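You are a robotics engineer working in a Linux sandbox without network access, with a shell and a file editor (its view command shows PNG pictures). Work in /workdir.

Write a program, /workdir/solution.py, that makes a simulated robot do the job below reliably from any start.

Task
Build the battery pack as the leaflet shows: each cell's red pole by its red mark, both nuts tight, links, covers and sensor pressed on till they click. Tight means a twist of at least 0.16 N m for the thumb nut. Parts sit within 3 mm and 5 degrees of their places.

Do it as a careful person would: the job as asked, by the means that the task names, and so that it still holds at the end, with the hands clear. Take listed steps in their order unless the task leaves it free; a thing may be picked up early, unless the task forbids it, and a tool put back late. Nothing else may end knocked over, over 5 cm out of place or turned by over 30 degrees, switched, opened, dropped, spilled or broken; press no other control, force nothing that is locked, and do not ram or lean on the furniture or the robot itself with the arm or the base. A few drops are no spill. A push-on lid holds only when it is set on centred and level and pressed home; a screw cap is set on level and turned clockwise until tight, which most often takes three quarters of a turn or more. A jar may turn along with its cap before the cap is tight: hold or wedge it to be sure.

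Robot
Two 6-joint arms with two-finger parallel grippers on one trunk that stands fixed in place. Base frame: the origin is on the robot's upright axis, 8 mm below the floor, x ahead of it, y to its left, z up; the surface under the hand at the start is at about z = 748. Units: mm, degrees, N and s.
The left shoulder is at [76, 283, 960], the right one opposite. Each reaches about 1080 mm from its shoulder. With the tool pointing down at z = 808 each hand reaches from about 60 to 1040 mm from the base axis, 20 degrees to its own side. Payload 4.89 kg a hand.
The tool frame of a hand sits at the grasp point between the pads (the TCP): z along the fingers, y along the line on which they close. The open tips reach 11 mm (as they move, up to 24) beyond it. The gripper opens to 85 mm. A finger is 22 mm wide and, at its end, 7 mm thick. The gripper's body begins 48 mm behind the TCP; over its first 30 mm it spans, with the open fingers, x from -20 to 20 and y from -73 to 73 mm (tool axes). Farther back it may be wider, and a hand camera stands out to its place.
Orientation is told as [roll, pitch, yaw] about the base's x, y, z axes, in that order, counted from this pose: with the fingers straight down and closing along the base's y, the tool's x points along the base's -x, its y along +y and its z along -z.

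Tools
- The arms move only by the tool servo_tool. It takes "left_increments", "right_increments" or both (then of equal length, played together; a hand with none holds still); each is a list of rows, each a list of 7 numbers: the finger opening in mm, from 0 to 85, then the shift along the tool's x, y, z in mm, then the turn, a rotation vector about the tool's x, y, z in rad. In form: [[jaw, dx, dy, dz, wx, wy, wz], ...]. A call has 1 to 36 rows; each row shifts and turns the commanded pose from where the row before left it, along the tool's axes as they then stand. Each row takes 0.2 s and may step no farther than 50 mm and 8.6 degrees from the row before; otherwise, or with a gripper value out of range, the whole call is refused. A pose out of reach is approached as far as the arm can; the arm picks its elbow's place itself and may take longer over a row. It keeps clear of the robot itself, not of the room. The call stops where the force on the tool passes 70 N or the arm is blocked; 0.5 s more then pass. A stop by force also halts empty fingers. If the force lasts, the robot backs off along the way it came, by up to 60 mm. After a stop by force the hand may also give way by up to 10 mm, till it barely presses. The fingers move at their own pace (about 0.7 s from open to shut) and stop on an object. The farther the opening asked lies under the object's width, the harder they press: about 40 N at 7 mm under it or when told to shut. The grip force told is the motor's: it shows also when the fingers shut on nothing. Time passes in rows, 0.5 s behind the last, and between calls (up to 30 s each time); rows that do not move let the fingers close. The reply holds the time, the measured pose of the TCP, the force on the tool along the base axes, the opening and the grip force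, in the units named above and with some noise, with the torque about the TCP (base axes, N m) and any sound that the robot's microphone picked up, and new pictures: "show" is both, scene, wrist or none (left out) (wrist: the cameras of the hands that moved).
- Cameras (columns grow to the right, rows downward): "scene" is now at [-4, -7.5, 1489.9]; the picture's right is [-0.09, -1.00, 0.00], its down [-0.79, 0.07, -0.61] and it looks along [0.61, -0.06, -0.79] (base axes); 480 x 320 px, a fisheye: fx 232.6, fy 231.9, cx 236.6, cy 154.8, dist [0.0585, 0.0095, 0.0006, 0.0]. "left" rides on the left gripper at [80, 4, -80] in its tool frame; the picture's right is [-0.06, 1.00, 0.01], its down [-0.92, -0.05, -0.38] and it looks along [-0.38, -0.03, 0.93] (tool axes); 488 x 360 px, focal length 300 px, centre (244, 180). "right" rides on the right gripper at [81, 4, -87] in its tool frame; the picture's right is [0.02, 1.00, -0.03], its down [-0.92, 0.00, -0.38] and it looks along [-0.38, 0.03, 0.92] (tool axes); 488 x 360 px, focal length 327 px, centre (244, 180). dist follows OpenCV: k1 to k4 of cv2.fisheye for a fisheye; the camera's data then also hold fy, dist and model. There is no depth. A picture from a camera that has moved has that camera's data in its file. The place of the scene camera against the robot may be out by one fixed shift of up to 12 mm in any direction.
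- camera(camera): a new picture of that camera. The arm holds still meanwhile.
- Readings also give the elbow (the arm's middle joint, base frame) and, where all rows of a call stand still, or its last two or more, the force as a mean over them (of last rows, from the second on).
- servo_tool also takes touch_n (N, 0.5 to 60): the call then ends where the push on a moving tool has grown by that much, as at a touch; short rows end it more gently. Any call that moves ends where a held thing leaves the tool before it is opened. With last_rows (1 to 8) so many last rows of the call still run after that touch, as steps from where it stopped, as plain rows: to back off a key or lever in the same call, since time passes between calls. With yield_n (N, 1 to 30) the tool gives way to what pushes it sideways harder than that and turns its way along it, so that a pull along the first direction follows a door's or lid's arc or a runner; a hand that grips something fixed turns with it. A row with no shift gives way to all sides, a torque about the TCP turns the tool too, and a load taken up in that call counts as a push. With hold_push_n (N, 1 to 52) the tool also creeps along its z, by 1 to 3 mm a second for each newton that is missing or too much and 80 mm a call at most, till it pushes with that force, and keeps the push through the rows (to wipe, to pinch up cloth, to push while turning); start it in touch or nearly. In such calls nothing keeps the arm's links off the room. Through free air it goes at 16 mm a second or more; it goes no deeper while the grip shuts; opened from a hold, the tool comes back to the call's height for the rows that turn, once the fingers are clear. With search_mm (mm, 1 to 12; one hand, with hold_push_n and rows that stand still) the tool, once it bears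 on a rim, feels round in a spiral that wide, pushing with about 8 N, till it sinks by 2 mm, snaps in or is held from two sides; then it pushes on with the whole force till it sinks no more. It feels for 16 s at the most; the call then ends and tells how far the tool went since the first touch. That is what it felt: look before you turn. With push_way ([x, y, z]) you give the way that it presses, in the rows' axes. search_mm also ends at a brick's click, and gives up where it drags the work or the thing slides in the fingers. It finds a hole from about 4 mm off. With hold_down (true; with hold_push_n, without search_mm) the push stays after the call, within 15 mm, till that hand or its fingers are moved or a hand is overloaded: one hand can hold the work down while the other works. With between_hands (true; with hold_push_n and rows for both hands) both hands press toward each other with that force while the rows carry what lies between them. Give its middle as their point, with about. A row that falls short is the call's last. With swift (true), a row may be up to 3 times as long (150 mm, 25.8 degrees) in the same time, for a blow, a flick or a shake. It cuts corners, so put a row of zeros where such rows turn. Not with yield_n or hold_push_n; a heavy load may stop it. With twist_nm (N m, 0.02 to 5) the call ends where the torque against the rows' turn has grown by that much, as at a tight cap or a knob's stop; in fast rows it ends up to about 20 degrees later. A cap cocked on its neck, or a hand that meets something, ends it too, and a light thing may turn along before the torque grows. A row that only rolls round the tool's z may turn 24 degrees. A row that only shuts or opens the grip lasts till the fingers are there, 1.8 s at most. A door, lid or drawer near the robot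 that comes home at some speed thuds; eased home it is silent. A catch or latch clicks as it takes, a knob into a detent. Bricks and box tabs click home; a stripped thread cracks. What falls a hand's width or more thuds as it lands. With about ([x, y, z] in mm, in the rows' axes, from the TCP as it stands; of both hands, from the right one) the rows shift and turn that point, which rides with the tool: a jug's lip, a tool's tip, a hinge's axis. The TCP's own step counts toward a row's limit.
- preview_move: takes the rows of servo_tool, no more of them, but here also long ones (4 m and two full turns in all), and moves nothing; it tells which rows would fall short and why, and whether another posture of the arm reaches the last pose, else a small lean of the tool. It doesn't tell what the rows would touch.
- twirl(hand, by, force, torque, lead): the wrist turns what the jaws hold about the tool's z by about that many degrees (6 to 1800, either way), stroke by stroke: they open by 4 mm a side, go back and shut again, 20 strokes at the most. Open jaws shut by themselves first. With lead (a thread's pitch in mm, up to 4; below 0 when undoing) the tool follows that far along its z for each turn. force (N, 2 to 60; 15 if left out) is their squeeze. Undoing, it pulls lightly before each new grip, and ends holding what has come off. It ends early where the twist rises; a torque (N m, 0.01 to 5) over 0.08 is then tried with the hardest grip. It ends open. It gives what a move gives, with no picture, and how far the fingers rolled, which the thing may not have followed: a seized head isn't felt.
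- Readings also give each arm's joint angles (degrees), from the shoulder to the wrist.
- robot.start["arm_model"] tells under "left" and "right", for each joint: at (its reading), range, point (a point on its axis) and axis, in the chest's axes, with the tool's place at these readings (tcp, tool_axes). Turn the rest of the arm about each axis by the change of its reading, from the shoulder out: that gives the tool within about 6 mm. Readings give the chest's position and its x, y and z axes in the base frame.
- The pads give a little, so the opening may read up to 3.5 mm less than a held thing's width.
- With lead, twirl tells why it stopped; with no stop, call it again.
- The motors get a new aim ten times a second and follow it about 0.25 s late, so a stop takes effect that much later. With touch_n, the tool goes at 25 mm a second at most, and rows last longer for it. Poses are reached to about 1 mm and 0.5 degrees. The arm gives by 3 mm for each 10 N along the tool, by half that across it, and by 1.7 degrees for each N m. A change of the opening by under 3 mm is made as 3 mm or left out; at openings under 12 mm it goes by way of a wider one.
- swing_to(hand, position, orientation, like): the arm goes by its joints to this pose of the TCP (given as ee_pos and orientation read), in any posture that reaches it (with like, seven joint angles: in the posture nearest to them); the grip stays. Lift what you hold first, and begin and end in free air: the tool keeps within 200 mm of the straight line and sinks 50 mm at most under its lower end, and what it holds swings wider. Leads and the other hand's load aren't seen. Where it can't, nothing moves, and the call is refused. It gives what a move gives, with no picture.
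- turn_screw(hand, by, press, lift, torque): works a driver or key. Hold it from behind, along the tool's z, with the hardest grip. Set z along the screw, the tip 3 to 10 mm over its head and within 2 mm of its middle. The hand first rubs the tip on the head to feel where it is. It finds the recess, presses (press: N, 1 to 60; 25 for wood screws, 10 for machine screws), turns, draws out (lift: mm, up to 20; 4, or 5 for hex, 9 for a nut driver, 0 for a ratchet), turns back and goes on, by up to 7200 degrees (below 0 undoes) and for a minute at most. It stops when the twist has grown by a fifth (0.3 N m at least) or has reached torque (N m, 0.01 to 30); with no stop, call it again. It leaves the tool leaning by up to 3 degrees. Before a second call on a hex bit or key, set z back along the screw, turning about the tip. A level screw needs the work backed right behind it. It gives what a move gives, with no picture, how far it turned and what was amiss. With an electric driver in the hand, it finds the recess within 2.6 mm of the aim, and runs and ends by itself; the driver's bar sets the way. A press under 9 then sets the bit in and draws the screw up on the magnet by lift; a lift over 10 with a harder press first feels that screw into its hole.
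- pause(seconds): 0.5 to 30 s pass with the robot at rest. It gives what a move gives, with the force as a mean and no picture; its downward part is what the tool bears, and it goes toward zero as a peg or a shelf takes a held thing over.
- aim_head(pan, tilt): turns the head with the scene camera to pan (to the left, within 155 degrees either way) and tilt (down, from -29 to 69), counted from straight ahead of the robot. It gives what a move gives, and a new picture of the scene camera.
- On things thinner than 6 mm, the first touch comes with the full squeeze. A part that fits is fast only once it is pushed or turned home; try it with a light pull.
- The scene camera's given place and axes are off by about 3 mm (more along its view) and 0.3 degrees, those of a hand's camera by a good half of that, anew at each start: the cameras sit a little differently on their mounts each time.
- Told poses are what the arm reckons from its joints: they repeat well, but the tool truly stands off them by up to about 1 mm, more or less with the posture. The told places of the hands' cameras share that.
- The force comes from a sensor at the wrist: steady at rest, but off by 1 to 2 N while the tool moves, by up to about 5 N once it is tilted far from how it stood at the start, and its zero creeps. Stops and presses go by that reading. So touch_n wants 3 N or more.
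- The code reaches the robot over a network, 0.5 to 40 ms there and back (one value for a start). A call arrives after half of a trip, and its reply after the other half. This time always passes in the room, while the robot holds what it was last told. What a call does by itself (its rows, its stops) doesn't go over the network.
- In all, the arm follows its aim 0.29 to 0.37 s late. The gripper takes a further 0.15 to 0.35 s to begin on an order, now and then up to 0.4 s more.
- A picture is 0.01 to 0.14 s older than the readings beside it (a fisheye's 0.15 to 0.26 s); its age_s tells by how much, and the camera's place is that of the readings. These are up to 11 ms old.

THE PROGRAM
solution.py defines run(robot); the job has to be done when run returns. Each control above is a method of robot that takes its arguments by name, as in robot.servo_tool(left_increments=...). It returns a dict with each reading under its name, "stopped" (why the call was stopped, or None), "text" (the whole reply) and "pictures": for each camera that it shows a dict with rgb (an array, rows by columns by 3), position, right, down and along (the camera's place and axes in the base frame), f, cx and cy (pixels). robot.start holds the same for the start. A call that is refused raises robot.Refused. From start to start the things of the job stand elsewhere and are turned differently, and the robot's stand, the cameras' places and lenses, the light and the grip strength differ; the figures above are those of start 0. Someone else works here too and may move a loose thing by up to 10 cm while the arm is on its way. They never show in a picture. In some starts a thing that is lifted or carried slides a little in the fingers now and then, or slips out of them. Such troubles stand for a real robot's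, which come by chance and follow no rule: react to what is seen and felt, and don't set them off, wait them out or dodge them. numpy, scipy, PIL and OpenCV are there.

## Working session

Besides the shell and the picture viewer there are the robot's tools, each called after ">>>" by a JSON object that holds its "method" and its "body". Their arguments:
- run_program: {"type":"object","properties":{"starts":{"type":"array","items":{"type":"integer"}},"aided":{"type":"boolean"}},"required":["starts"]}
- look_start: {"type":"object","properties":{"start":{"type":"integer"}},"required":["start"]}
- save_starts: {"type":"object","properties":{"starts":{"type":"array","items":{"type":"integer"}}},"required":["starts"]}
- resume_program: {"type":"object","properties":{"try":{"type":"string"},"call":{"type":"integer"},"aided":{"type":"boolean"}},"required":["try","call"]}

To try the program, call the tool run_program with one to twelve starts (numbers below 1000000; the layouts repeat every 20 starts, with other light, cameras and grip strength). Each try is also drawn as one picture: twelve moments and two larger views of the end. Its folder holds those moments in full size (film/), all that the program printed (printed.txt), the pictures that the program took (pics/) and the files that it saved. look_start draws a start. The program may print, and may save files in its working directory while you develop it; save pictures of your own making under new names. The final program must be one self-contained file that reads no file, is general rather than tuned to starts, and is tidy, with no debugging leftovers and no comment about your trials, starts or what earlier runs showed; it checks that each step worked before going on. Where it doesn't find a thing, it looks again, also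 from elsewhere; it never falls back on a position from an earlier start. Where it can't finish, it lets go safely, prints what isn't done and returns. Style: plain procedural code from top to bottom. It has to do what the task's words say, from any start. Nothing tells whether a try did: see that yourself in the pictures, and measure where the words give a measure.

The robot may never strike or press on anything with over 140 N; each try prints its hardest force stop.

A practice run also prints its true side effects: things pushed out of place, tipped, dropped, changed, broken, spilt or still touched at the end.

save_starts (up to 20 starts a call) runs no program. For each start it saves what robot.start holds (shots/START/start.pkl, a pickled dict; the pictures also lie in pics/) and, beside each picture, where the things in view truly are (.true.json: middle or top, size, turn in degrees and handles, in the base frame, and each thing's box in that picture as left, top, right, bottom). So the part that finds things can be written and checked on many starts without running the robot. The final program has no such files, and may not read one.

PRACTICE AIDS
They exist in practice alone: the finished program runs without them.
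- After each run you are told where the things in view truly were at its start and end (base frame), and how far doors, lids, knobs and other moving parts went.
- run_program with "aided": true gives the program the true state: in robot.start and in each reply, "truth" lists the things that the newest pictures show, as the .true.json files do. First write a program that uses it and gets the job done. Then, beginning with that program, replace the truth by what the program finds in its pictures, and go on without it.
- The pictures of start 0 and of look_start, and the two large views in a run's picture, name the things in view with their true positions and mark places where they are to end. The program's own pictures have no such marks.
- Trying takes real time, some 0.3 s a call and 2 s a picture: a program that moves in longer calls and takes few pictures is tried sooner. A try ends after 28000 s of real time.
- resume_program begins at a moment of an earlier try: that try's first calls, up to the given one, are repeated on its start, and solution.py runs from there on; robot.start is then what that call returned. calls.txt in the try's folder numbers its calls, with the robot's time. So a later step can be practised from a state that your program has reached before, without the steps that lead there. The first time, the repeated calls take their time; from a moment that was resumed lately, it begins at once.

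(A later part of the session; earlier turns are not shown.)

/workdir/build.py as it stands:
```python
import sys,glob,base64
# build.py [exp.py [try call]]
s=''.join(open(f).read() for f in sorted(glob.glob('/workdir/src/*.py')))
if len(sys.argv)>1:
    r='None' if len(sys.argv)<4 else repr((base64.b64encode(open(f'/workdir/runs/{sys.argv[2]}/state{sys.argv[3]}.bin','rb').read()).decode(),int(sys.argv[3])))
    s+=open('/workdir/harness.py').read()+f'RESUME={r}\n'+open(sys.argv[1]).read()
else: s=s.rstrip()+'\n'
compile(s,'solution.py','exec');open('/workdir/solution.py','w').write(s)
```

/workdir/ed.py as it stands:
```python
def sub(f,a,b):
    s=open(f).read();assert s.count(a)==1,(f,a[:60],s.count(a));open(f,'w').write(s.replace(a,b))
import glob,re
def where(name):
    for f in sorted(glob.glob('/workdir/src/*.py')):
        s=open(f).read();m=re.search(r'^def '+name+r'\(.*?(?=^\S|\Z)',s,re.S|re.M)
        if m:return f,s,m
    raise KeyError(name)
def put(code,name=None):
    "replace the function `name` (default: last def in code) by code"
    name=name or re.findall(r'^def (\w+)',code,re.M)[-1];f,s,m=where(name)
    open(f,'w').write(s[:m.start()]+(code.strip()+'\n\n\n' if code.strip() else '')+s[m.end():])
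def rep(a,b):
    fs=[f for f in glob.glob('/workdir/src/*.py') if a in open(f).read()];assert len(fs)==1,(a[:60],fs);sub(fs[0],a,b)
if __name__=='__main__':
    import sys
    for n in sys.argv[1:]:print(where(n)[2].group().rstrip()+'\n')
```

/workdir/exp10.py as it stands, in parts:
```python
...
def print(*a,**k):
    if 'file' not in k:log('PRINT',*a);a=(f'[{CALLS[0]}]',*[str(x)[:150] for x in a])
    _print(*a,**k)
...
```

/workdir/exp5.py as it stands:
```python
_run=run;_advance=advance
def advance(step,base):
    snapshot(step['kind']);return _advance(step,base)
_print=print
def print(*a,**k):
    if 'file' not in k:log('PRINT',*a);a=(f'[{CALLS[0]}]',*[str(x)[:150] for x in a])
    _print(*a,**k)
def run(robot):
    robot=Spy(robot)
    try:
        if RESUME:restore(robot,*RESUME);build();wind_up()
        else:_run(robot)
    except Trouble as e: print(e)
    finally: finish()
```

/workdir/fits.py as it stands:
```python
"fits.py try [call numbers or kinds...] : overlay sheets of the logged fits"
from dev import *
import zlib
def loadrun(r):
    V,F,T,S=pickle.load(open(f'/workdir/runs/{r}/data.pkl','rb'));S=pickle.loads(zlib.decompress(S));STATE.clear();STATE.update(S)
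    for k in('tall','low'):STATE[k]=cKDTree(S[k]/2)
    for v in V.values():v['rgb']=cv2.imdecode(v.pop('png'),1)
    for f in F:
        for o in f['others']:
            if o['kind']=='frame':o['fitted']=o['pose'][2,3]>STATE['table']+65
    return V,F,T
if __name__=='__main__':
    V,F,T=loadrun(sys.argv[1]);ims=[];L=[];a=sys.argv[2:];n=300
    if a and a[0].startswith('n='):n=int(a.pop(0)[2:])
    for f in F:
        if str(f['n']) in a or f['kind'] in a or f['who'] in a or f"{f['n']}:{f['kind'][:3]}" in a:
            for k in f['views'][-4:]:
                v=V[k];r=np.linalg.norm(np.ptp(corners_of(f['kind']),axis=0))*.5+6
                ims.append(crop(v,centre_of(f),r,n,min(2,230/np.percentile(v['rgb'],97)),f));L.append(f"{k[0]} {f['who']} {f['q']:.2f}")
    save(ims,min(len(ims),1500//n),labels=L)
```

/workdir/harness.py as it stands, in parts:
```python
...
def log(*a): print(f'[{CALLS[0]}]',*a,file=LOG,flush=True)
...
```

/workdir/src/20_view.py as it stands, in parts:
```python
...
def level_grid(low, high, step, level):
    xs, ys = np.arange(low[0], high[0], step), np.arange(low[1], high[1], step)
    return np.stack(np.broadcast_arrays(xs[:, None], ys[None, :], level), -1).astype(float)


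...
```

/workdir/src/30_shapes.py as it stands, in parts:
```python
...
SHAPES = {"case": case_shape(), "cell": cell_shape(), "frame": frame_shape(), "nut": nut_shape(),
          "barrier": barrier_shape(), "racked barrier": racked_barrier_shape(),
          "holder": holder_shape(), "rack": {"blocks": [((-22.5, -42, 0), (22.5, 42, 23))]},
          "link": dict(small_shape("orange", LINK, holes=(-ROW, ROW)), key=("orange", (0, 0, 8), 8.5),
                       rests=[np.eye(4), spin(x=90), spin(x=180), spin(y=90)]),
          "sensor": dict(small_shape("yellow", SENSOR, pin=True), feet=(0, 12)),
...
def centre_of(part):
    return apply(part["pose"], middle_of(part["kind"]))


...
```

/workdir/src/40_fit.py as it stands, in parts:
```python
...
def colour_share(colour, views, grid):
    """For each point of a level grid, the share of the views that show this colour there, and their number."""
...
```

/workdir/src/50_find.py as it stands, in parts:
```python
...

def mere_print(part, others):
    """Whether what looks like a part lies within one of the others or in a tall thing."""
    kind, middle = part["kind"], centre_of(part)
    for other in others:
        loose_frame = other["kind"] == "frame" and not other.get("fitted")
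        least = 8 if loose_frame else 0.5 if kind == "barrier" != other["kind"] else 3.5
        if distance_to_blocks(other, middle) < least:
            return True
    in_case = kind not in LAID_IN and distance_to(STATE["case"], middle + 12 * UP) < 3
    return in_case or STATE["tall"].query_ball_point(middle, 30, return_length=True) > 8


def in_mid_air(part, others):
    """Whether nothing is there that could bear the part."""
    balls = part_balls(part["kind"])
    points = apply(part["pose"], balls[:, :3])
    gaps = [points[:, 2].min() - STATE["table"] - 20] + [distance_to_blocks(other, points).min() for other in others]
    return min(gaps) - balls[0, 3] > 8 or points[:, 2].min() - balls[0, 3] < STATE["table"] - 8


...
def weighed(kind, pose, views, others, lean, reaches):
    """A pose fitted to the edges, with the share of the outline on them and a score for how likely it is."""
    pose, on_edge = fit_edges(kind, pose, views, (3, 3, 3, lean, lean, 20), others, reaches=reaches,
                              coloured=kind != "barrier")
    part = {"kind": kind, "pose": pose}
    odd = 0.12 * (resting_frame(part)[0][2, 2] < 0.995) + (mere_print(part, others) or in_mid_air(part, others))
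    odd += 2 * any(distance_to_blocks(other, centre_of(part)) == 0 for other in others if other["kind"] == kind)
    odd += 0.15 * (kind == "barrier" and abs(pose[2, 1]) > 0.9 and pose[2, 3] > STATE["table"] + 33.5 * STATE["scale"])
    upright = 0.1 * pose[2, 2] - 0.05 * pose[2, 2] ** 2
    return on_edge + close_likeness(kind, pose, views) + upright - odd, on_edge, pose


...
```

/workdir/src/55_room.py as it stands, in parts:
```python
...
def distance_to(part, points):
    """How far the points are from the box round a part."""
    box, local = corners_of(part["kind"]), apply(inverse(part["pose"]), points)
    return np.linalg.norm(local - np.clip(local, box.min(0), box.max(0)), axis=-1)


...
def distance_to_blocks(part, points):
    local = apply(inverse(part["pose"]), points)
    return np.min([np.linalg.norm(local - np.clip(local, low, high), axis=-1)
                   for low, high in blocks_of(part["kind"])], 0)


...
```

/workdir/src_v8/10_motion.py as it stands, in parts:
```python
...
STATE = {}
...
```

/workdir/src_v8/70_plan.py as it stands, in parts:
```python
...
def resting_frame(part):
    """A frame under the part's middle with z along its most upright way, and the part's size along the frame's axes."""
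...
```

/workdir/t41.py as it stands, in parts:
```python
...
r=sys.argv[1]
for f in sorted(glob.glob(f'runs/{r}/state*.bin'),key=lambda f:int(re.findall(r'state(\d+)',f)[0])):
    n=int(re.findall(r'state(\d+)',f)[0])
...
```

```bash
cd /workdir && cat > t42.py <<'E'
"fits near tall things or with colour in the first views: true or false?"
from fits import *
from why import loadsnap
import glob,os,re
from multiprocessing import Pool
def job(r):
  try:
    V,F,T=loadrun(r);out=[];cv2.setNumThreads(1)
    ns=sorted(int(re.findall(r'state(\d+)',f)[0]) for f in glob.glob(f'runs/{r}/state*.bin'))
    if not ns or ns[0]>60 or not T: return []
    stock=STATE.get('stock',[])
    last=max([int(l[1:l.index(']')]) for l in open(f'runs/{r}/log.txt') if 'survey' in l and int(l[1:l.index(']')])<60]+[26])
    first=[v for (n,h),v in V.items() if 1<n<=26]
    for f in F:
        if f['who'] not in('lies','where') or f['q']<.35:continue
        k=f['kind'];c=centre_of(f)
        if k=='case':continue
        tr=[t for n,ts in T if f['n']-4<=n<=f['n'] for t in ts if k.split()[-1] in t['name'] ]
        e=min([np.linalg.norm(c-t['centre']) for t in tr]+[999])
        d=min([float(distance_to(s,c)) for s in stock if s['kind'] in(k,'case')]+[999])
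        tall=STATE['tall'].query_ball_point(c,30,return_length=True)
        if d<3 and tall<=8: continue
        cs=colour_share(SHAPES[k]['colour'],first,level_grid(c-4,c+5,4,c[2]))[0].mean()
        out.append((k,r[:3]+r[9:],f['n'],f['who'],round(f['q'],2),round(float(cs),2),round(d),tall,round(resting_frame(f)[0][2,2],2),round(e)))
    return out
  except Exception as x: print(r,repr(x));return []
R=sorted(os.path.basename(os.path.dirname(p)) for p in glob.glob('runs/0[34]*/data.pkl') if p[5:8]>='039')
O=sum(Pool(2,maxtasksperchild=1).map(job,R,1),[]);pickle.dump(O,open('t42.pkl','wb'))
print(len(R),len(O))
print('TRUE but suspicious');[print(o) for o in O if o[-1]<22 and (o[5]>.3 or o[7]>8)]
print('FALSE');[print(o) for o in O if o[-1]>=22 and o[4]>.45 and (o[5]>.1 or o[7]>0)]
E
export OMP_NUM_THREADS=1 OPENBLAS_NUM_THREADS=1; time python t42.py | tail -70
```

```text
43 354
TRUE but suspicious
('barrier', '040207', 59, 'lies', np.float64(0.6), 0.85, 6, np.int64(0), np.float64(1.0), 4)
('barrier', '040207', 69, 'where', 0.52, 0.85, 6, np.int64(0), np.float64(1.0), 3)
('barrier', '040207', 69, 'lies', np.float64(0.81), 0.87, 6, np.int64(0), np.float64(1.0), 2)
('black cover', '040213', 655, 'where', 0.96, 0.57, 103, np.int64(0), np.float64(1.0), 1)
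('black cover', '040213', 680, 'lies', np.float64(0.9), 0.34, 87, np.int64(0), np.float64(1.0), 1)
('link', '040218', 446, 'lies', np.float64(0.9), 1.0, 51, np.int64(0), np.float64(1.0), 1)
('link', '040219', 549, 'lies', np.float64(0.89), 1.0, 143, np.int64(0), np.float64(1.0), 0)
('black cover', '043229', 525, 'where', 0.5, 0.82, 6, np.int64(0), np.float64(1.0), 0)
('black cover', '043229', 527, 'where', 0.58, 0.82, 6, np.int64(0), np.float64(1.0), 0)
FALSE
('barrier', '040204', 46, 'lies', np.float64(0.47), 1.0, 30, np.int64(17), np.float64(0.98), 812)
('barrier', '040204', 47, 'where', 0.48, 1.0, 0, np.int64(12), np.float64(1.0), 795)
('barrier', '040204', 47, 'lies', np.float64(0.52), 0.57, 48, np.int64(7), np.float64(1.0), 844)
('barrier', '040204', 48, 'where', 0.57, 1.0, 0, np.int64(12), np.float64(1.0), 796)
('barrier', '040204', 49, 'lies', np.float64(0.55), 1.0, 26, np.int64(1), np.float64(1.0), 725)
('barrier', '040204', 50, 'lies', np.float64(0.49), 1.0, 8, np.int64(0), np.float64(0.76), 689)
('barrier', '040204', 56, 'where', 0.46, 1.0, 30, np.int64(17), np.float64(0.98), 812)
('barrier', '040204', 56, 'lies', np.float64(0.48), 1.0, 30, np.int64(17), np.float64(0.98), 812)
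('barrier', '040204', 66, 'lies', np.float64(0.48), 1.0, 30, np.int64(18), np.float64(0.98), 812)
('barrier', '040204', 88, 'lies', np.float64(0.76), 1.0, 18, np.int64(0), np.float64(0.83), 700)
('barrier', '040204', 90, 'lies', np.float64(0.5), 1.0, 28, np.int64(1), np.float64(1.0), 722)
('barrier', '040204', 103, 'lies', np.float64(0.48), 1.0, 7, np.int64(0), np.float64(0.92), 688)
('barrier', '040204', 106, 'lies', np.float64(0.46), 1.0, 59, np.int64(43), np.float64(1.0), 624)
('barrier', '040204', 107, 'lies', np.float64(0.49), 1.0, 70, np.int64(51), np.float64(0.98), 613)
('barrier', '040204', 130, 'lies', np.float64(0.46), 1.0, 20, np.int64(2), np.float64(0.73), 731)
('barrier', '040204', 133, 'lies', np.float64(0.56), 1.0, 34, np.int64(2), np.float64(1.0), 718)
('barrier', '040204', 148, 'where', 0.46, 1.0, 33, np.int64(2), np.float64(1.0), 717)
('barrier', '040204', 148, 'lies', np.float64(0.46), 1.0, 26, np.int64(0), np.float64(0.99), 706)
('barrier', '040204', 151, 'where', 0.55, 1.0, 34, np.int64(2), np.float64(1.0), 717)
('barrier', '040204', 151, 'lies', np.float64(0.5), 1.0, 34, np.int64(2), np.float64(1.0), 717)
('barrier', '040204', 152, 'where', 0.97, 1.0, 33, np.int64(1), np.float64(1.0), 717)
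('barrier', '040204', 154, 'lies', np.float64(0.7), 1.0, 22, np.int64(0), np.float64(1.0), 704)
('barrier', '040204', 155, 'where', 0.98, 1.0, 34, np.int64(1), np.float64(1.0), 716)
('link', '048265', 377, 'lies', np.float64(0.75), 0.85, 44, np.int64(28), np.float64(0.74), 999)
('link', '048265', 410, 'where', 0.7, 0.86, 44, np.int64(27), np.float64(0.74), 999)
('link', '048265', 413, 'where', 0.66, 0.86, 45, np.int64(27), np.float64(0.73), 999)
('link', '048265', 419, 'where', 0.69, 0.41, 50, np.int64(33), np.float64(0.71), 999)
('link', '048265', 429, 'where', 0.78, 0.44, 50, np.int64(36), np.float64(0.71), 999)
('link', '048265', 439, 'where', 0.78, 0.48, 49, np.int64(35), np.float64(0.71), 999)
('link', '048265', 449, 'where', 0.75, 0.52, 48, np.int64(31), np.float64(0.71), 999)
('link', '048265', 459, 'where', 0.9, 0.48, 49, np.int64(31), np.float64(0.71), 999)
('link', '048265', 469, 'where', 0.87, 0.46, 49, np.int64(31), np.float64(0.72), 999)
('link', '048265', 479, 'where', 0.88, 0.43, 49, np.int64(34), np.float64(0.72), 999)
('link', '048265', 489, 'where', 0.9, 0.4, 49, np.int64(35), np.float64(0.73), 999)
('link', '048265', 499, 'where', 0.9, 0.37, 50, np.int64(37), np.float64(0.73), 999)
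('link', '048265', 512, 'lies', np.float64(0.93), 0.14, 52, np.int64(40), np.float64(0.76), 999)
('link', '048265', 526, 'lies', np.float64(0.9), 0.02, 53, np.int64(43), np.float64(0.77), 999)
('link', '048265', 539, 'lies', np.float64(0.92), 0.0, 55, np.int64(43), np.float64(0.72), 999)
real	0m33.863s
user	0m48.419s
sys	0m13.527s
```

```bash
cd /workdir && cat > t43.py <<'E'
"accepted 'lies' fits that count as print or mid air"
from fits import *
import glob,os,re
from multiprocessing import Pool
def job(r):
  try:
    V,F,T=loadrun(r);out=[];cv2.setNumThreads(1)
    for f in F:
        if f['who']!='lies' or f['q']<.3:continue
        k=f['kind'];c=centre_of(f)
        tr=[t for n,ts in T if f['n']-4<=n<=f['n'] for t in ts if k.split()[-1] in t['name'] ]
        e=min([np.linalg.norm(c-t['centre']) for t in tr]+[999])
        a,b=mere_print(f,f['others']),in_mid_air(f,f['others'])
        out.append((k,r[:3]+r[9:],f['n'],round(float(f['q']),2),bool(a),bool(b),int(STATE['tall'].query_ball_point(c,30,return_length=True)),round(e)))
    return out
  except Exception as x: print(r,repr(x));return []
R=sorted(os.path.basename(os.path.dirname(p)) for p in glob.glob('runs/0[34]*/data.pkl') if p[5:8]>='037')
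O=sum(Pool(2,maxtasksperchild=1).map(job,R,1),[])
print(len(R),len(O))
[print(o) for o in O if o[4] or o[5]]
E
export OMP_NUM_THREADS=1 OPENBLAS_NUM_THREADS=1; time python t43.py | tail -50
```

```text
56 857
('sensor', '037121', 590, 0.99, True, False, 0, 3)
('black cover', '037137', 732, 0.64, True, False, 0, 1)
('link', '038140', 365, 0.93, True, False, 0, 1)
('link', '038140', 367, 0.86, True, False, 0, 1)
('link', '038140', 377, 0.87, True, False, 0, 1)
('red cover', '038143', 697, 0.46, True, False, 0, 1)
('nut', '038152', 464, 0.79, True, False, 0, 999)
('nut', '038152', 466, 0.73, True, False, 0, 999)
('black cover', '038152', 841, 0.58, True, False, 0, 2)
('barrier', '038155', 146, 0.56, True, True, 34, 240)
('barrier', '038155', 149, 0.56, True, True, 34, 240)
('barrier', '038155', 153, 0.61, True, True, 34, 240)
('barrier', '038155', 157, 0.59, True, True, 35, 240)
('barrier', '038155', 159, 0.64, True, True, 34, 240)
('barrier', '038155', 163, 0.59, True, True, 34, 240)
('barrier', '038155', 165, 0.62, True, True, 35, 240)
('barrier', '038155', 169, 0.58, True, True, 34, 240)
('barrier', '038155', 171, 0.65, True, True, 34, 240)
('barrier', '038155', 181, 0.64, True, True, 35, 243)
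('barrier', '038155', 183, 0.55, True, True, 35, 243)
('barrier', '038155', 190, 0.61, True, True, 35, 243)
('barrier', '038155', 194, 0.57, True, True, 35, 243)
('barrier', '038155', 200, 0.58, True, True, 35, 243)
('barrier', '038155', 205, 0.55, True, True, 35, 243)
('barrier', '038155', 208, 0.63, True, True, 35, 243)
('barrier', '038155', 213, 0.56, True, True, 35, 244)
('barrier', '038155', 216, 0.6, True, True, 35, 243)
('barrier', '038155', 221, 0.59, True, True, 35, 243)
('barrier', '038155', 224, 0.61, True, True, 35, 243)
('barrier', '040204', 44, 0.44, True, True, 17, 812)
('barrier', '040204', 46, 0.47, True, True, 17, 812)
('barrier', '040204', 47, 0.52, False, True, 7, 844)
('barrier', '040204', 53, 0.34, True, True, 17, 812)
('barrier', '040204', 56, 0.48, True, True, 17, 812)
('barrier', '040204', 66, 0.48, True, True, 18, 812)
('barrier', '040204', 106, 0.46, True, True, 43, 624)
('barrier', '040204', 107, 0.49, True, True, 51, 613)
('barrier', '040204', 120, 0.38, True, False, 36, 618)
('barrier', '040204', 121, 0.35, True, False, 41, 619)
('nut', '042213', 357, 0.69, True, False, 0, 1)
('link', '048265', 374, 0.39, True, False, 30, 999)
('link', '048265', 377, 0.75, True, False, 28, 999)
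('link', '048265', 512, 0.93, True, True, 40, 999)
('link', '048265', 526, 0.9, True, True, 43, 999)
('link', '048265', 539, 0.92, True, True, 43, 999)
real	0m40.755s
user	0m49.316s
sys	0m18.644s
```

```bash
cd /workdir && cp -r src src_v9 && cat > e.py <<'E'
from ed import *
rep('''def mere_print(part, others):
''','''def in_tall_thing(part):
    """Whether what looks like a part lies within a tall thing, as its picture on the leaflet does."""
    return STATE["tall"].query_ball_point(centre_of(part), 30, return_length=True) > 8


def mere_print(part, others):
''')
rep('''    return in_case or STATE["tall"].query_ball_point(middle, 30, return_length=True) > 8
''','''    return in_case or in_tall_thing(part)
''')
rep('''    odd += 2 * any(distance_to_blocks(other, centre_of(part)) == 0 for other in others if other["kind"] == kind)
''','''    odd += 2 * any(distance_to_blocks(other, centre_of(part)) == 0 for other in others if other["kind"] == kind)
    odd += 2 * in_tall_thing(part)
''')
E
python e.py && python build.py exp5.py 048_start265 369 && python ed.py weighed
```

```text
def weighed(kind, pose, views, others, lean, reaches):
    """A pose fitted to the edges, with the share of the outline on them and a score for how likely it is."""
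    pose, on_edge = fit_edges(kind, pose, views, (3, 3, 3, lean, lean, 20), others, reaches=reaches,
                              coloured=kind != "barrier")
    part = {"kind": kind, "pose": pose}
    odd = 0.12 * (resting_frame(part)[0][2, 2] < 0.995) + (mere_print(part, others) or in_mid_air(part, others))
    odd += 2 * any(distance_to_blocks(other, centre_of(part)) == 0 for other in others if other["kind"] == kind)
    odd += 2 * in_tall_thing(part)
    odd += 0.15 * (kind == "barrier" and abs(pose[2, 1]) > 0.9 and pose[2, 3] > STATE["table"] + 33.5 * STATE["scale"])
    upright = 0.1 * pose[2, 2] - 0.05 * pose[2, 2] ** 2
    return on_edge + close_likeness(kind, pose, views) + upright - odd, on_edge, pose
```

>>> {"method": "resume_program", "body": {"try": "048_start265", "call": 369, "aided": true}}

```text
start 265: the program ran to its end; ended at 2064 s after 141 calls; force stops 0; side effects: none; picture: runs/049_start265/film.png
truly, at the start (base frame, mm): prismatic cell middle [701.0, 141.0, 774.0], turned 110.0 degrees; prismatic cell middle [531.0, 391.0, 774.0], turned -114.0 degrees; prismatic cell middle [527.0, 314.0, 774.0], turned 58.0 degrees; prismatic cell middle [572.0, 459.0, 774.0], turned -153.0 degrees; heat barrier middle [696.0, 374.0, 765.0], turned -86.0 degrees; heat barrier middle [699.0, 331.0, 765.0], turned -86.0 degrees; heat barrier middle [702.0, 288.0, 765.0], turned -86.0 degrees; top frame middle [501.0, -127.0, 733.0], turned -66.0 degrees; thumb nut middle [601.0, -129.0, 738.0], turned -45.0 degrees; thumb nut middle [799.0, -245.0, 738.0], turned -153.0 degrees; cell link middle [766.0, -71.0, 737.0], turned 74.0 degrees; cell link middle [832.0, -97.0, 737.0], turned -110.0 degrees; cell link middle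 [743.0, -182.0, 737.0], turned -76.0 degrees; pole cover middle [727.0, -129.0, 738.0], turned 166.0 degrees; pole cover middle [762.0, -272.0, 738.0], turned -149.0 degrees; temperature sensor middle [794.0, -9.0, 736.0], turned -99.0 degrees
truly, at the end (base frame, mm): prismatic cell middle [610.0, 91.0, 778.0], turned -86.0 degrees; prismatic cell middle [612.0, 60.0, 778.0], turned 94.0 degrees; prismatic cell middle [614.0, 29.0, 778.0], turned -86.0 degrees; prismatic cell middle [616.0, -1.0, 778.0], turned 94.0 degrees; heat barrier middle [615.0, 15.0, 771.0], turned -86.0 degrees; heat barrier middle [613.0, 45.0, 771.0], turned -86.0 degrees; heat barrier middle [611.0, 75.0, 771.0], turned -86.0 degrees; top frame middle [613.0, 45.0, 810.0], turned -86.0 degrees; thumb nut middle [607.0, 122.0, 820.0], turned -18.0 degrees; thumb nut middle [618.0, -32.0, 820.0], turned -5.0 degrees; cell link middle [626.0, 76.0, 821.0], turned -86.0 degrees; cell link middle [630.0, 16.0, 821.0], turned -86.0 degrees; cell link middle [597.0, 44.0, 821.0], turned 91.0 degrees; pole cover middle [594.0, 90.0, 823.0], turned -177.0 degrees; pole cover middle [601.0, -2.0, 823.0], turned -176.0 degrees; temperature sensor middle [628.0, 46.0, 821.0], turned 139.0 degrees
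[510] the pack is built
```

```bash
cd /workdir && python build.py && wc -l solution.py && awk 'length>120' solution.py | wc -l && grep -n "truth\|open(\|pickle\|log(" solution.py | head; python -m pyflakes solution.py 2>&1 | head -5; md5sum solution.py; ls runs/049_start265 runs/049_start265/film | head -40
```

```text
2049 solution.py
0
333:        shine = cv2.morphologyEx(np.log(value + 0.05), cv2.MORPH_GRADIENT, np.ones((7, 7)))
920:    greys = [cv2.GaussianBlur(np.log(balanced(view).min(2) + 0.15), (0, 0), 0.7) for view in views]
python3.13: No module named pyflakes
cf2ad71aada6108375a3f62e7069f878  solution.py
runs/049_start265:
calls.txt
data.pkl
film
film.png
log.txt
pics
printed.txt
solution.py
state369.bin
state391.bin
state412.bin
state433.bin
state441.bin
state458.bin
state474.bin
state490.bin

runs/049_start265/film:
00_0s.png
01_52s.png
02_92s.png
03_201s.png
04_322s.png
05_463s.png
06_726s.png
07_946s.png
08_1193s.png
09_1469s.png
10_1721s.png
11_2064s.png
```

>>> {"method": "run_program", "body": {"starts": [1020,1021,1022,1023,1024,1025,1026,1027,1028,1029]}}

```text
start 1020: the program ran to its end; ended at 2744 s after 679 calls; force stops 0; side effects: none; picture: runs/050_start1020/film.png
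truly, at the start (base frame, mm): prismatic cell middle [713.0, 130.0, 793.0], turned -71.0 degrees; prismatic cell middle [473.0, 89.0, 793.0], turned -116.0 degrees; prismatic cell middle [702.0, 271.0, 793.0], turned 66.0 degrees; prismatic cell middle [607.0, 364.0, 793.0], turned 93.0 degrees; heat barrier middle [773.0, 305.0, 783.0], turned -86.0 degrees; heat barrier middle [776.0, 261.0, 783.0], turned -86.0 degrees; heat barrier middle [779.0, 217.0, 783.0], turned -86.0 degrees; top frame middle [581.0, -174.0, 751.0], turned -105.0 degrees; thumb nut middle [679.0, -181.0, 755.0], turned -115.0 degrees; thumb nut middle [782.0, -239.0, 755.0], turned 26.0 degrees; cell link middle [771.0, -99.0, 755.0], turned -91.0 degrees; cell link middle [834.0, -200.0, 755.0], turned 140.0 degrees; cell link middle [911.0, -336.0, 755.0], turned 111.0 degrees; pole cover middle [807.0, -370.0, 756.0], turned 135.0 degrees; pole cover middle [848.0, -436.0, 756.0], turned 73.0 degrees; temperature sensor middle [868.0, -28.0, 754.0], turned -58.0 degrees
truly, at the end (base frame, mm): prismatic cell middle [690.0, -40.0, 797.0], turned -86.0 degrees; prismatic cell middle [689.0, -8.0, 797.0], turned 93.0 degrees; prismatic cell middle [687.0, 23.0, 797.0], turned -87.0 degrees; prismatic cell middle [692.0, -71.0, 797.0], turned 94.0 degrees; heat barrier middle [688.0, 7.0, 789.0], turned -87.0 degrees; top frame middle [689.0, -24.0, 830.0], turned -87.0 degrees; thumb nut middle [685.0, 55.0, 840.0], turned -78.0 degrees; thumb nut middle [695.0, -104.0, 840.0], turned -106.0 degrees; cell link middle [703.0, 8.0, 841.0], turned -87.0 degrees; cell link middle [707.0, -55.0, 841.0], turned 93.0 degrees; cell link middle [674.0, -25.0, 841.0], turned -87.0 degrees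; pole cover middle [671.0, 22.0, 843.0], turned 156.0 degrees; pole cover middle [676.0, -72.0, 843.0], turned -151.0 degrees; temperature sensor middle [705.0, -23.0, 841.0], turned -48.0 degrees
barrier: it has slipped out of the fingers
barrier: the fingers stand 47.4 mm apart, which does not fit the part
barrier: the fingers stand 47.7 mm apart, which does not fit the part
barrier: it has slipped out of the fingers
barrier: it is not where it was
nut: it has slipped out of the fingers
link: it has slipped out of the fingers
the pack is built

start 1021: the program ran to its end; ended at 1848 s after 468 calls; force stops 0; side effects: none; picture: runs/050_start1021/film.png
truly, at the start (base frame, mm): prismatic cell middle [495.0, 101.0, 773.0], turned 120.0 degrees; prismatic cell middle [640.0, 245.0, 773.0], turned -154.0 degrees; prismatic cell middle [574.0, 218.0, 773.0], turned 62.0 degrees; prismatic cell middle [719.0, 415.0, 773.0], turned 102.0 degrees; heat barrier middle [733.0, 331.0, 764.0], turned -86.0 degrees; heat barrier middle [736.0, 291.0, 764.0], turned -86.0 degrees; heat barrier middle [738.0, 247.0, 764.0], turned -86.0 degrees; top frame middle [565.0, -300.0, 733.0], turned -78.0 degrees; thumb nut middle [756.0, -153.0, 737.0], turned -56.0 degrees; thumb nut middle [719.0, -288.0, 737.0], turned 11.0 degrees; cell link middle [814.0, -352.0, 737.0], turned -131.0 degrees; cell link middle [869.0, -129.0, 737.0], turned -56.0 degrees; cell link middle [824.0, -273.0, 737.0], turned -45.0 degrees; pole cover middle [733.0, -74.0, 738.0], turned -62.0 degrees; pole cover middle [734.0, -196.0, 738.0], turned -57.0 degrees; temperature sensor middle [765.0, 41.0, 736.0], turned -179.0 degrees
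truly, at the end (base frame, mm): prismatic cell middle [647.0, 49.0, 777.0], turned -86.0 degrees; prismatic cell middle [649.0, 19.0, 777.0], turned 94.0 degrees; prismatic cell middle [651.0, -11.0, 777.0], turned -86.0 degrees; prismatic cell middle [653.0, -40.0, 777.0], turned 94.0 degrees; heat barrier middle [651.0, -26.0, 770.0], turned -86.0 degrees; heat barrier middle [649.0, 4.0, 770.0], turned -86.0 degrees; top frame middle [650.0, 5.0, 808.0], turned -86.0 degrees; thumb nut middle [644.0, 80.0, 818.0], turned 98.0 degrees; thumb nut middle [654.0, -72.0, 818.0], turned 66.0 degrees; cell link middle [635.0, 4.0, 819.0], turned 93.0 degrees; cell link middle [662.0, 36.0, 819.0], turned 94.0 degrees; cell link middle [667.0, -24.0, 819.0], turned 94.0 degrees; pole cover middle [632.0, 48.0, 821.0], turned -176.0 degrees; pole cover middle [638.0, -41.0, 821.0], turned -176.0 degrees; temperature sensor middle [664.0, 6.0, 819.0], turned 87.0 degrees
the pack is built

start 1022: the program ran to its end; ended at 2157 s after 530 calls; force stops 0; side effects: none; picture: runs/050_start1022/film.png
truly, at the start (base frame, mm): prismatic cell middle [470.0, 86.0, 793.0], turned 96.0 degrees; prismatic cell middle [455.0, 162.0, 793.0], turned -132.0 degrees; prismatic cell middle [589.0, 333.0, 793.0], turned 134.0 degrees; prismatic cell middle [448.0, 352.0, 793.0], turned 125.0 degrees; heat barrier middle [711.0, 328.0, 783.0], turned -84.0 degrees; heat barrier middle [715.0, 283.0, 783.0], turned -84.0 degrees; heat barrier middle [720.0, 238.0, 783.0], turned -84.0 degrees; top frame middle [512.0, -174.0, 750.0], turned -96.0 degrees; thumb nut middle [729.0, -128.0, 755.0], turned -123.0 degrees; thumb nut middle [708.0, -274.0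, 755.0], turned -5.0 degrees; cell link middle [839.0, -163.0, 754.0], turned 174.0 degrees; cell link middle [843.0, -288.0, 754.0], turned 2.0 degrees; cell link middle [860.0, -350.0, 754.0], turned 78.0 degrees; pole cover middle [752.0, -288.0, 755.0], turned -78.0 degrees; pole cover middle [810.0, -447.0, 755.0], turned -15.0 degrees; temperature sensor middle [764.0, 57.0, 753.0], turned 6.0 degrees
truly, at the end (base frame, mm): prismatic cell middle [636.0, 43.0, 797.0], turned -84.0 degrees; prismatic cell middle [642.0, -21.0, 797.0], turned -84.0 degrees; prismatic cell middle [639.0, 11.0, 797.0], turned 96.0 degrees; prismatic cell middle [646.0, -53.0, 797.0], turned 96.0 degrees; heat barrier middle [644.0, -37.0, 789.0], turned -84.0 degrees; heat barrier middle [641.0, -5.0, 789.0], turned -84.0 degrees; heat barrier middle [637.0, 26.0, 789.0], turned -84.0 degrees; top frame middle [641.0, -5.0, 831.0], turned -84.0 degrees; thumb nut middle [632.0, 75.0, 841.0], turned 144.0 degrees; thumb nut middle [648.0, -86.0, 841.0], turned -89.0 degrees; cell link middle [653.0, 29.0, 842.0], turned -85.0 degrees; cell link middle [660.0, -35.0, 842.0], turned -84.0 degrees; cell link middle [625.0, -6.0, 842.0], turned 96.0 degrees; pole cover middle [620.0, 42.0, 844.0], turned -148.0 degrees; pole cover middle [630.0, -54.0, 844.0], turned -147.0 degrees; temperature sensor middle [657.0, -3.0, 842.0], turned -43.0 degrees
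the pack is built

start 1023: the program ran to its end; ended at 2003 s after 498 calls; force stops 0; side effects: none; picture: runs/050_start1023/film.png
truly, at the start (base frame, mm): prismatic cell middle [476.0, 239.0, 783.0], turned -113.0 degrees; prismatic cell middle [544.0, 334.0, 783.0], turned -29.0 degrees; prismatic cell middle [430.0, 351.0, 783.0], turned 39.0 degrees; prismatic cell middle [520.0, 463.0, 783.0], turned -114.0 degrees; heat barrier middle [650.0, 440.0, 774.0], turned -86.0 degrees; heat barrier middle [653.0, 396.0, 774.0], turned -86.0 degrees; heat barrier middle [657.0, 353.0, 774.0], turned -86.0 degrees; top frame middle [488.0, -120.0, 742.0], turned -71.0 degrees; thumb nut middle [677.0, -55.0, 746.0], turned 144.0 degrees; thumb nut middle [822.0, -126.0, 746.0], turned -26.0 degrees; cell link middle [776.0, 52.0, 746.0], turned -94.0 degrees; cell link middle [753.0, -92.0, 746.0], turned -159.0 degrees; cell link middle [665.0, -134.0, 746.0], turned -166.0 degrees; pole cover middle [750.0, -174.0, 747.0], turned -163.0 degrees; pole cover middle [797.0, -228.0, 747.0], turned 28.0 degrees; temperature sensor middle [624.0, -28.0, 745.0], turned -96.0 degrees
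truly, at the end (base frame, mm): prismatic cell middle [566.0, 156.0, 787.0], turned -85.0 degrees; prismatic cell middle [571.0, 95.0, 787.0], turned -85.0 degrees; prismatic cell middle [569.0, 126.0, 787.0], turned 95.0 degrees; prismatic cell middle [573.0, 64.0, 787.0], turned 94.0 degrees; heat barrier middle [572.0, 80.0, 780.0], turned -86.0 degrees; heat barrier middle [570.0, 110.0, 780.0], turned -86.0 degrees; heat barrier middle [568.0, 141.0, 780.0], turned -86.0 degrees; top frame middle [570.0, 110.0, 819.0], turned -86.0 degrees; thumb nut middle [564.0, 188.0, 829.0], turned -58.0 degrees; thumb nut middle [575.0, 33.0, 829.0], turned -92.0 degrees; cell link middle [583.0, 142.0, 831.0], turned 95.0 degrees; cell link middle [555.0, 109.0, 831.0], turned 94.0 degrees; cell link middle [588.0, 81.0, 831.0], turned 94.0 degrees; pole cover middle [551.0, 155.0, 832.0], turned -149.0 degrees; pole cover middle [558.0, 63.0, 832.0], turned 157.0 degrees; temperature sensor middle [585.0, 112.0, 831.0], turned 33.0 degrees
the pack is built

start 1024: the program ran to its end; ended at 2029 s after 526 calls; force stops 0; side effects: none; picture: runs/050_start1024/film.png
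truly, at the start (base frame, mm): prismatic cell middle [622.0, 100.0, 785.0], turned 111.0 degrees; prismatic cell middle [722.0, 60.0, 785.0], turned 172.0 degrees; prismatic cell middle [611.0, 217.0, 785.0], turned -71.0 degrees; prismatic cell middle [686.0, 388.0, 785.0], turned 50.0 degrees; heat barrier middle [819.0, 198.0, 776.0], turned -95.0 degrees; heat barrier middle [815.0, 155.0, 776.0], turned -95.0 degrees; heat barrier middle [811.0, 114.0, 776.0], turned -95.0 degrees; top frame middle [547.0, -280.0, 745.0], turned -107.0 degrees; thumb nut middle [693.0, -256.0, 749.0], turned -115.0 degrees; thumb nut middle [798.0, -278.0, 749.0], turned 130.0 degrees; cell link middle [864.0, -286.0, 749.0], turned 23.0 degrees; cell link middle [869.0, -380.0, 749.0], turned -5.0 degrees; cell link middle [790.0, -502.0, 749.0], turned -107.0 degrees; pole cover middle [750.0, -424.0, 750.0], turned 102.0 degrees; pole cover middle [893.0, -434.0, 750.0], turned 60.0 degrees; temperature sensor middle [859.0, -87.0, 748.0], turned 25.0 degrees
truly, at the end (base frame, mm): prismatic cell middle [682.0, -128.0, 789.0], turned -95.0 degrees; prismatic cell middle [688.0, -69.0, 789.0], turned -95.0 degrees; prismatic cell middle [686.0, -99.0, 789.0], turned 85.0 degrees; prismatic cell middle [680.0, -158.0, 789.0], turned 85.0 degrees; heat barrier middle [681.0, -144.0, 782.0], turned -95.0 degrees; heat barrier middle [684.0, -114.0, 782.0], turned -95.0 degrees; heat barrier middle [687.0, -84.0, 782.0], turned -96.0 degrees; top frame middle [684.0, -113.0, 820.0], turned -95.0 degrees; thumb nut middle [691.0, -39.0, 830.0], turned -106.0 degrees; thumb nut middle [677.0, -189.0, 830.0], turned 82.0 degrees; cell link middle [701.0, -85.0, 831.0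], turned 85.0 degrees; cell link middle [697.0, -144.0, 831.0], turned -94.0 degrees; cell link middle [669.0, -112.0, 831.0], turned 85.0 degrees; pole cover middle [673.0, -67.0, 833.0], turned 176.0 degrees; pole cover middle [666.0, -157.0, 833.0], turned -157.0 degrees; temperature sensor middle [699.0, -114.0, 831.0], turned -94.0 degrees
cell: the fingers stand 36.4 mm apart, which does not fit the part
sensor: it is not where it was
the pack is built

start 1025: the program ran to its end; ended at 1950 s after 501 calls; force stops 0; side effects: none; picture: runs/050_start1025/film.png
truly, at the start (base frame, mm): prismatic cell middle [701.0, 141.0, 774.0], turned 110.0 degrees; prismatic cell middle [531.0, 391.0, 774.0], turned -114.0 degrees; prismatic cell middle [527.0, 314.0, 774.0], turned 58.0 degrees; prismatic cell middle [572.0, 459.0, 774.0], turned -153.0 degrees; heat barrier middle [696.0, 374.0, 765.0], turned -86.0 degrees; heat barrier middle [699.0, 331.0, 765.0], turned -86.0 degrees; heat barrier middle [702.0, 288.0, 765.0], turned -86.0 degrees; top frame middle [501.0, -127.0, 733.0], turned -66.0 degrees; thumb nut middle [601.0, -129.0, 738.0], turned -45.0 degrees; thumb nut middle [799.0, -245.0, 738.0], turned -153.0 degrees; cell link middle [766.0, -71.0, 737.0], turned 74.0 degrees; cell link middle [832.0, -97.0, 737.0], turned -110.0 degrees; cell link middle [743.0, -182.0, 737.0], turned -76.0 degrees; pole cover middle [727.0, -129.0, 738.0], turned 166.0 degrees; pole cover middle [762.0, -272.0, 738.0], turned -149.0 degrees; temperature sensor middle [794.0, -9.0, 736.0], turned -99.0 degrees
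truly, at the end (base frame, mm): prismatic cell middle [609.0, 91.0, 778.0], turned -86.0 degrees; prismatic cell middle [611.0, 61.0, 778.0], turned 94.0 degrees; prismatic cell middle [613.0, 30.0, 778.0], turned -86.0 degrees; prismatic cell middle [615.0, 0.0, 778.0], turned 94.0 degrees; heat barrier middle [612.0, 45.0, 771.0], turned -86.0 degrees; top frame middle [613.0, 46.0, 810.0], turned -86.0 degrees; thumb nut middle [607.0, 122.0, 820.0], turned 22.0 degrees; thumb nut middle [617.0, -32.0, 820.0], turned 87.0 degrees; cell link middle [626.0, 77.0, 821.0], turned -86.0 degrees; cell link middle [630.0, 16.0, 821.0], turned 94.0 degrees; cell link middle [598.0, 45.0, 821.0], turned 94.0 degrees; pole cover middle [595.0, 90.0, 823.0], turned -177.0 degrees; pole cover middle [601.0, -1.0, 823.0], turned -175.0 degrees; temperature sensor middle [628.0, 47.0, 821.0], turned 175.0 degrees
link: it is not where it was
the pack is built

start 1026: the program ran to its end; ended at 1788 s after 454 calls; force stops 0; side effects: none; picture: runs/050_start1026/film.png
truly, at the start (base frame, mm): prismatic cell middle [718.0, 179.0, 790.0], turned -20.0 degrees; prismatic cell middle [773.0, 167.0, 790.0], turned 150.0 degrees; prismatic cell middle [558.0, 204.0, 790.0], turned 83.0 degrees; prismatic cell middle [671.0, 330.0, 790.0], turned -2.0 degrees; heat barrier middle [860.0, 313.0, 780.0], turned -94.0 degrees; heat barrier middle [857.0, 271.0, 780.0], turned -94.0 degrees; heat barrier middle [854.0, 228.0, 780.0], turned -94.0 degrees; top frame middle [624.0, -222.0, 750.0], turned -73.0 degrees; thumb nut middle [902.0, -278.0, 754.0], turned -88.0 degrees; thumb nut middle [856.0, -436.0, 754.0], turned 37.0 degrees; cell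 link middle [928.0, -343.0, 753.0], turned -60.0 degrees; cell link middle [823.0, -42.0, 753.0], turned -63.0 degrees; cell link middle [747.0, -309.0, 753.0], turned -158.0 degrees; pole cover middle [883.0, -238.0, 754.0], turned -25.0 degrees; pole cover middle [838.0, -143.0, 754.0], turned -47.0 degrees; temperature sensor middle [863.0, -61.0, 766.0], turned -94.0 degrees
truly, at the end (base frame, mm): prismatic cell middle [732.0, -17.0, 793.0], turned -94.0 degrees; prismatic cell middle [737.0, 43.0, 793.0], turned -94.0 degrees; prismatic cell middle [734.0, 13.0, 793.0], turned 86.0 degrees; prismatic cell middle [730.0, -46.0, 793.0], turned 86.0 degrees; heat barrier middle [733.0, -2.0, 786.0], turned -94.0 degrees; heat barrier middle [735.0, 28.0, 786.0], turned -94.0 degrees; top frame middle [733.0, -2.0, 824.0], turned -94.0 degrees; thumb nut middle [738.0, 74.0, 834.0], turned -54.0 degrees; thumb nut middle [727.0, -77.0, 834.0], turned 141.0 degrees; cell link middle [718.0, -1.0, 835.0], turned 85.0 degrees; cell link middle [750.0, 26.0, 835.0], turned 86.0 degrees; cell link middle [746.0, -33.0, 835.0], turned 86.0 degrees; pole cover middle [722.0, 43.0, 837.0], turned -157.0 degrees; pole cover middle [715.0, -46.0, 837.0], turned -159.0 degrees; temperature sensor middle [748.0, -3.0, 835.0], turned 34.0 degrees
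the pack is built

start 1027: the program ran to its end; ended at 1773 s after 452 calls; force stops 0; side effects: none; picture: runs/050_start1027/film.png
truly, at the start (base frame, mm): prismatic cell middle [535.0, 69.0, 775.0], turned 19.0 degrees; prismatic cell middle [620.0, 267.0, 775.0], turned -62.0 degrees; prismatic cell middle [573.0, 294.0, 775.0], turned 137.0 degrees; prismatic cell middle [623.0, 507.0, 775.0], turned -140.0 degrees; heat barrier middle [758.0, 395.0, 766.0], turned -87.0 degrees; heat barrier middle [760.0, 355.0, 766.0], turned -87.0 degrees; heat barrier middle [763.0, 313.0, 766.0], turned -87.0 degrees; top frame middle [539.0, -162.0, 735.0], turned -51.0 degrees; thumb nut middle [690.0, -46.0, 739.0], turned -124.0 degrees; thumb nut middle [813.0, -212.0, 739.0], turned 30.0 degrees; cell link middle [799.0, -94.0, 739.0], turned 32.0 degrees; cell link middle [826.0, -150.0, 739.0], turned -50.0 degrees; cell link middle [744.0, -144.0, 739.0], turned 48.0 degrees; pole cover middle [859.0, -254.0, 740.0], turned -176.0 degrees; pole cover middle [712.0, -206.0, 740.0], turned -137.0 degrees; temperature sensor middle [779.0, -42.0, 738.0], turned 58.0 degrees
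truly, at the end (base frame, mm): prismatic cell middle [670.0, 114.0, 779.0], turned -87.0 degrees; prismatic cell middle [673.0, 54.0, 779.0], turned -87.0 degrees; prismatic cell middle [672.0, 84.0, 779.0], turned 93.0 degrees; prismatic cell middle [675.0, 24.0, 779.0], turned 93.0 degrees; top frame middle [673.0, 69.0, 810.0], turned -87.0 degrees; thumb nut middle [668.0, 144.0, 820.0], turned 154.0 degrees; thumb nut middle [677.0, -7.0, 820.0], turned 38.0 degrees; cell link middle [686.0, 100.0, 821.0], turned 93.0 degrees; cell link middle [658.0, 68.0, 821.0], turned 93.0 degrees; cell link middle [690.0, 40.0, 821.0], turned 93.0 degrees; pole cover middle [655.0, 113.0, 822.0], turned -150.0 degrees; pole cover middle [661.0, 24.0, 822.0], turned -177.0 degrees; temperature sensor middle [688.0, 70.0, 821.0], turned 153.0 degrees
the pack is built

start 1028: the program ran to its end; ended at 2097 s after 540 calls; force stops 0; side effects: none; picture: runs/050_start1028/film.png
truly, at the start (base frame, mm): prismatic cell middle [950.0, -94.0, 779.0], turned 74.0 degrees; prismatic cell middle [782.0, -40.0, 779.0], turned 164.0 degrees; prismatic cell middle [1002.0, -228.0, 779.0], turned 79.0 degrees; prismatic cell middle [897.0, -296.0, 779.0], turned 12.0 degrees; heat barrier middle [769.0, -249.0, 769.0], turned 95.0 degrees; heat barrier middle [766.0, -205.0, 769.0], turned 95.0 degrees; heat barrier middle [762.0, -161.0, 769.0], turned 95.0 degrees; top frame middle [891.0, 302.0, 746.0], turned 108.0 degrees; thumb nut middle [774.0, 222.0, 741.0], turned -121.0 degrees; thumb nut middle [661.0, 97.0, 741.0], turned 65.0 degrees; cell link middle [634.0, 163.0, 740.0], turned 1.0 degrees; cell link middle [757.0, 352.0,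 740.0], turned -139.0 degrees; cell link middle [584.0, 378.0, 740.0], turned -23.0 degrees; pole cover middle [738.0, 217.0, 743.0], turned 75.0 degrees; pole cover middle [677.0, 289.0, 741.0], turned -29.0 degrees; temperature sensor middle [709.0, 88.0, 744.0], turned -113.0 degrees
truly, at the end (base frame, mm): prismatic cell middle [843.0, 130.0, 782.0], turned -85.0 degrees; heat barrier middle [845.0, 115.0, 775.0], turned 95.0 degrees; heat barrier middle [847.0, 84.0, 775.0], turned 95.0 degrees; top frame middle [847.0, 84.0, 815.0], turned 95.0 degrees; thumb nut middle [854.0, 4.0, 826.0], turned -168.0 degrees; thumb nut middle [840.0, 163.0, 826.0], turned 166.0 degrees; cell link middle [834.0, 51.0, 827.0], turned 95.0 degrees; cell link middle [828.0, 114.0, 827.0], turned 95.0 degrees; cell link middle [862.0, 85.0, 827.0], turned 95.0 degrees; pole cover middle [867.0, 38.0, 828.0], turned -38.0 degrees; temperature sensor middle [831.0, 82.0, 827.0], turned -117.0 degrees
frame: the fingers stand 42.0 mm apart, which does not fit the part
frame: the fingers stand 44.4 mm apart, which does not fit the part
frame: the fingers stand 43.2 mm apart, which does not fit the part
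the pack is built

start 1029: the program ran to its end; ended at 2183 s after 538 calls; force stops 0; side effects: none; picture: runs/050_start1029/film.png
truly, at the start (base frame, mm): prismatic cell middle [606.0, 115.0, 790.0], turned -158.0 degrees; prismatic cell middle [804.0, 46.0, 790.0], turned -77.0 degrees; prismatic cell middle [692.0, 181.0, 790.0], turned -134.0 degrees; prismatic cell middle [686.0, 262.0, 790.0], turned 104.0 degrees; heat barrier middle [835.0, 231.0, 780.0], turned -96.0 degrees; heat barrier middle [831.0, 191.0, 780.0], turned -96.0 degrees; heat barrier middle [826.0, 147.0, 780.0], turned -96.0 degrees; top frame middle [657.0, -345.0, 763.0], turned -101.0 degrees; thumb nut middle [772.0, -149.0, 754.0], turned 116.0 degrees; thumb nut middle [850.0, -181.0, 754.0], turned 133.0 degrees; cell link middle [764.0, -278.0, 753.0], turned -47.0 degrees; cell link middle [808.0, -402.0, 753.0], turned -91.0 degrees; cell link middle [958.0, -323.0, 753.0], turned -98.0 degrees; pole cover middle [835.0, -323.0, 756.0], turned -75.0 degrees; pole cover middle [723.0, -424.0, 754.0], turned -72.0 degrees; temperature sensor middle [766.0, -30.0, 752.0], turned -125.0 degrees
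truly, at the end (base frame, mm): prismatic cell middle [694.0, -91.0, 793.0], turned -96.0 degrees; prismatic cell middle [700.0, -31.0, 793.0], turned -96.0 degrees; prismatic cell middle [697.0, -61.0, 793.0], turned 84.0 degrees; prismatic cell middle [691.0, -121.0, 793.0], turned 84.0 degrees; top frame middle [696.0, -75.0, 825.0], turned -96.0 degrees; thumb nut middle [704.0, -1.0, 834.0], turned -57.0 degrees; thumb nut middle [687.0, -152.0, 834.0], turned -23.0 degrees; cell link middle [714.0, -47.0, 836.0], turned 83.0 degrees; cell link middle [707.0, -107.0, 836.0], turned 84.0 degrees; cell link middle [681.0, -74.0, 836.0], turned -97.0 degrees; pole cover middle [686.0, -29.0, 837.0], turned -111.0 degrees; pole cover middle [676.0, -118.0, 837.0], turned 174.0 degrees; temperature sensor middle [711.0, -77.0, 836.0], turned 132.0 degrees
link: no hand gets at it
link: it has slipped out of the fingers
sensor: the fingers met something on their way to it
the pack is built
```

```bash
cd /workdir && md5sum solution.py runs/050_start1020/solution.py; ls runs/050_start1028; ls runs/050_start1028/pics | tail -4; tail -3 runs/050_start1028/calls.txt | cut -c1-400; grep -c snap runs/050_*/calls.txt; cat t40.py
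```

```text
cf2ad71aada6108375a3f62e7069f878  solution.py
cf2ad71aada6108375a3f62e7069f878  runs/050_start1020/solution.py
calls.txt
film
film.png
pics
printed.txt
solution.py
596_left.json
596_left.png
602_left.json
602_left.png
538 2087.4 s servo_tool
539 2089.4 s servo_tool
540 2096.5 s servo_tool
runs/050_start1020/calls.txt:0
runs/050_start1021/calls.txt:0
runs/050_start1022/calls.txt:0
runs/050_start1023/calls.txt:0
runs/050_start1024/calls.txt:0
runs/050_start1025/calls.txt:0
runs/050_start1026/calls.txt:0
runs/050_start1027/calls.txt:0
runs/050_start1028/calls.txt:0
runs/050_start1029/calls.txt:0
import glob,re,pickle,numpy as np,sys
for d in sorted(glob.glob(sys.argv[1])):
    L=open(d+'/log.txt').read().split('\n')
    tw=[('stop' if 'STOP' in l else re.search(r' T \[[-\d.]+, [-\d.]+, ([-\d.]+)\]',l)[1]) for l in L if "'twist_nm': 0.65" in l]
    T=pickle.load(open(d+'/data.pkl','rb'))[2];c=[t for _,ts in T for t in ts if t['name']=='pack case']
    print(d[5:],'twist read back',tw,'snaps',sum('heard' in l and 'snap' in l for l in L),'crack',any('crack' in l for l in L),'case moved',round(c[-1]['yaw']-c[0]['yaw']),np.subtract(c[-1]['centre'],c[0]['centre']))
```

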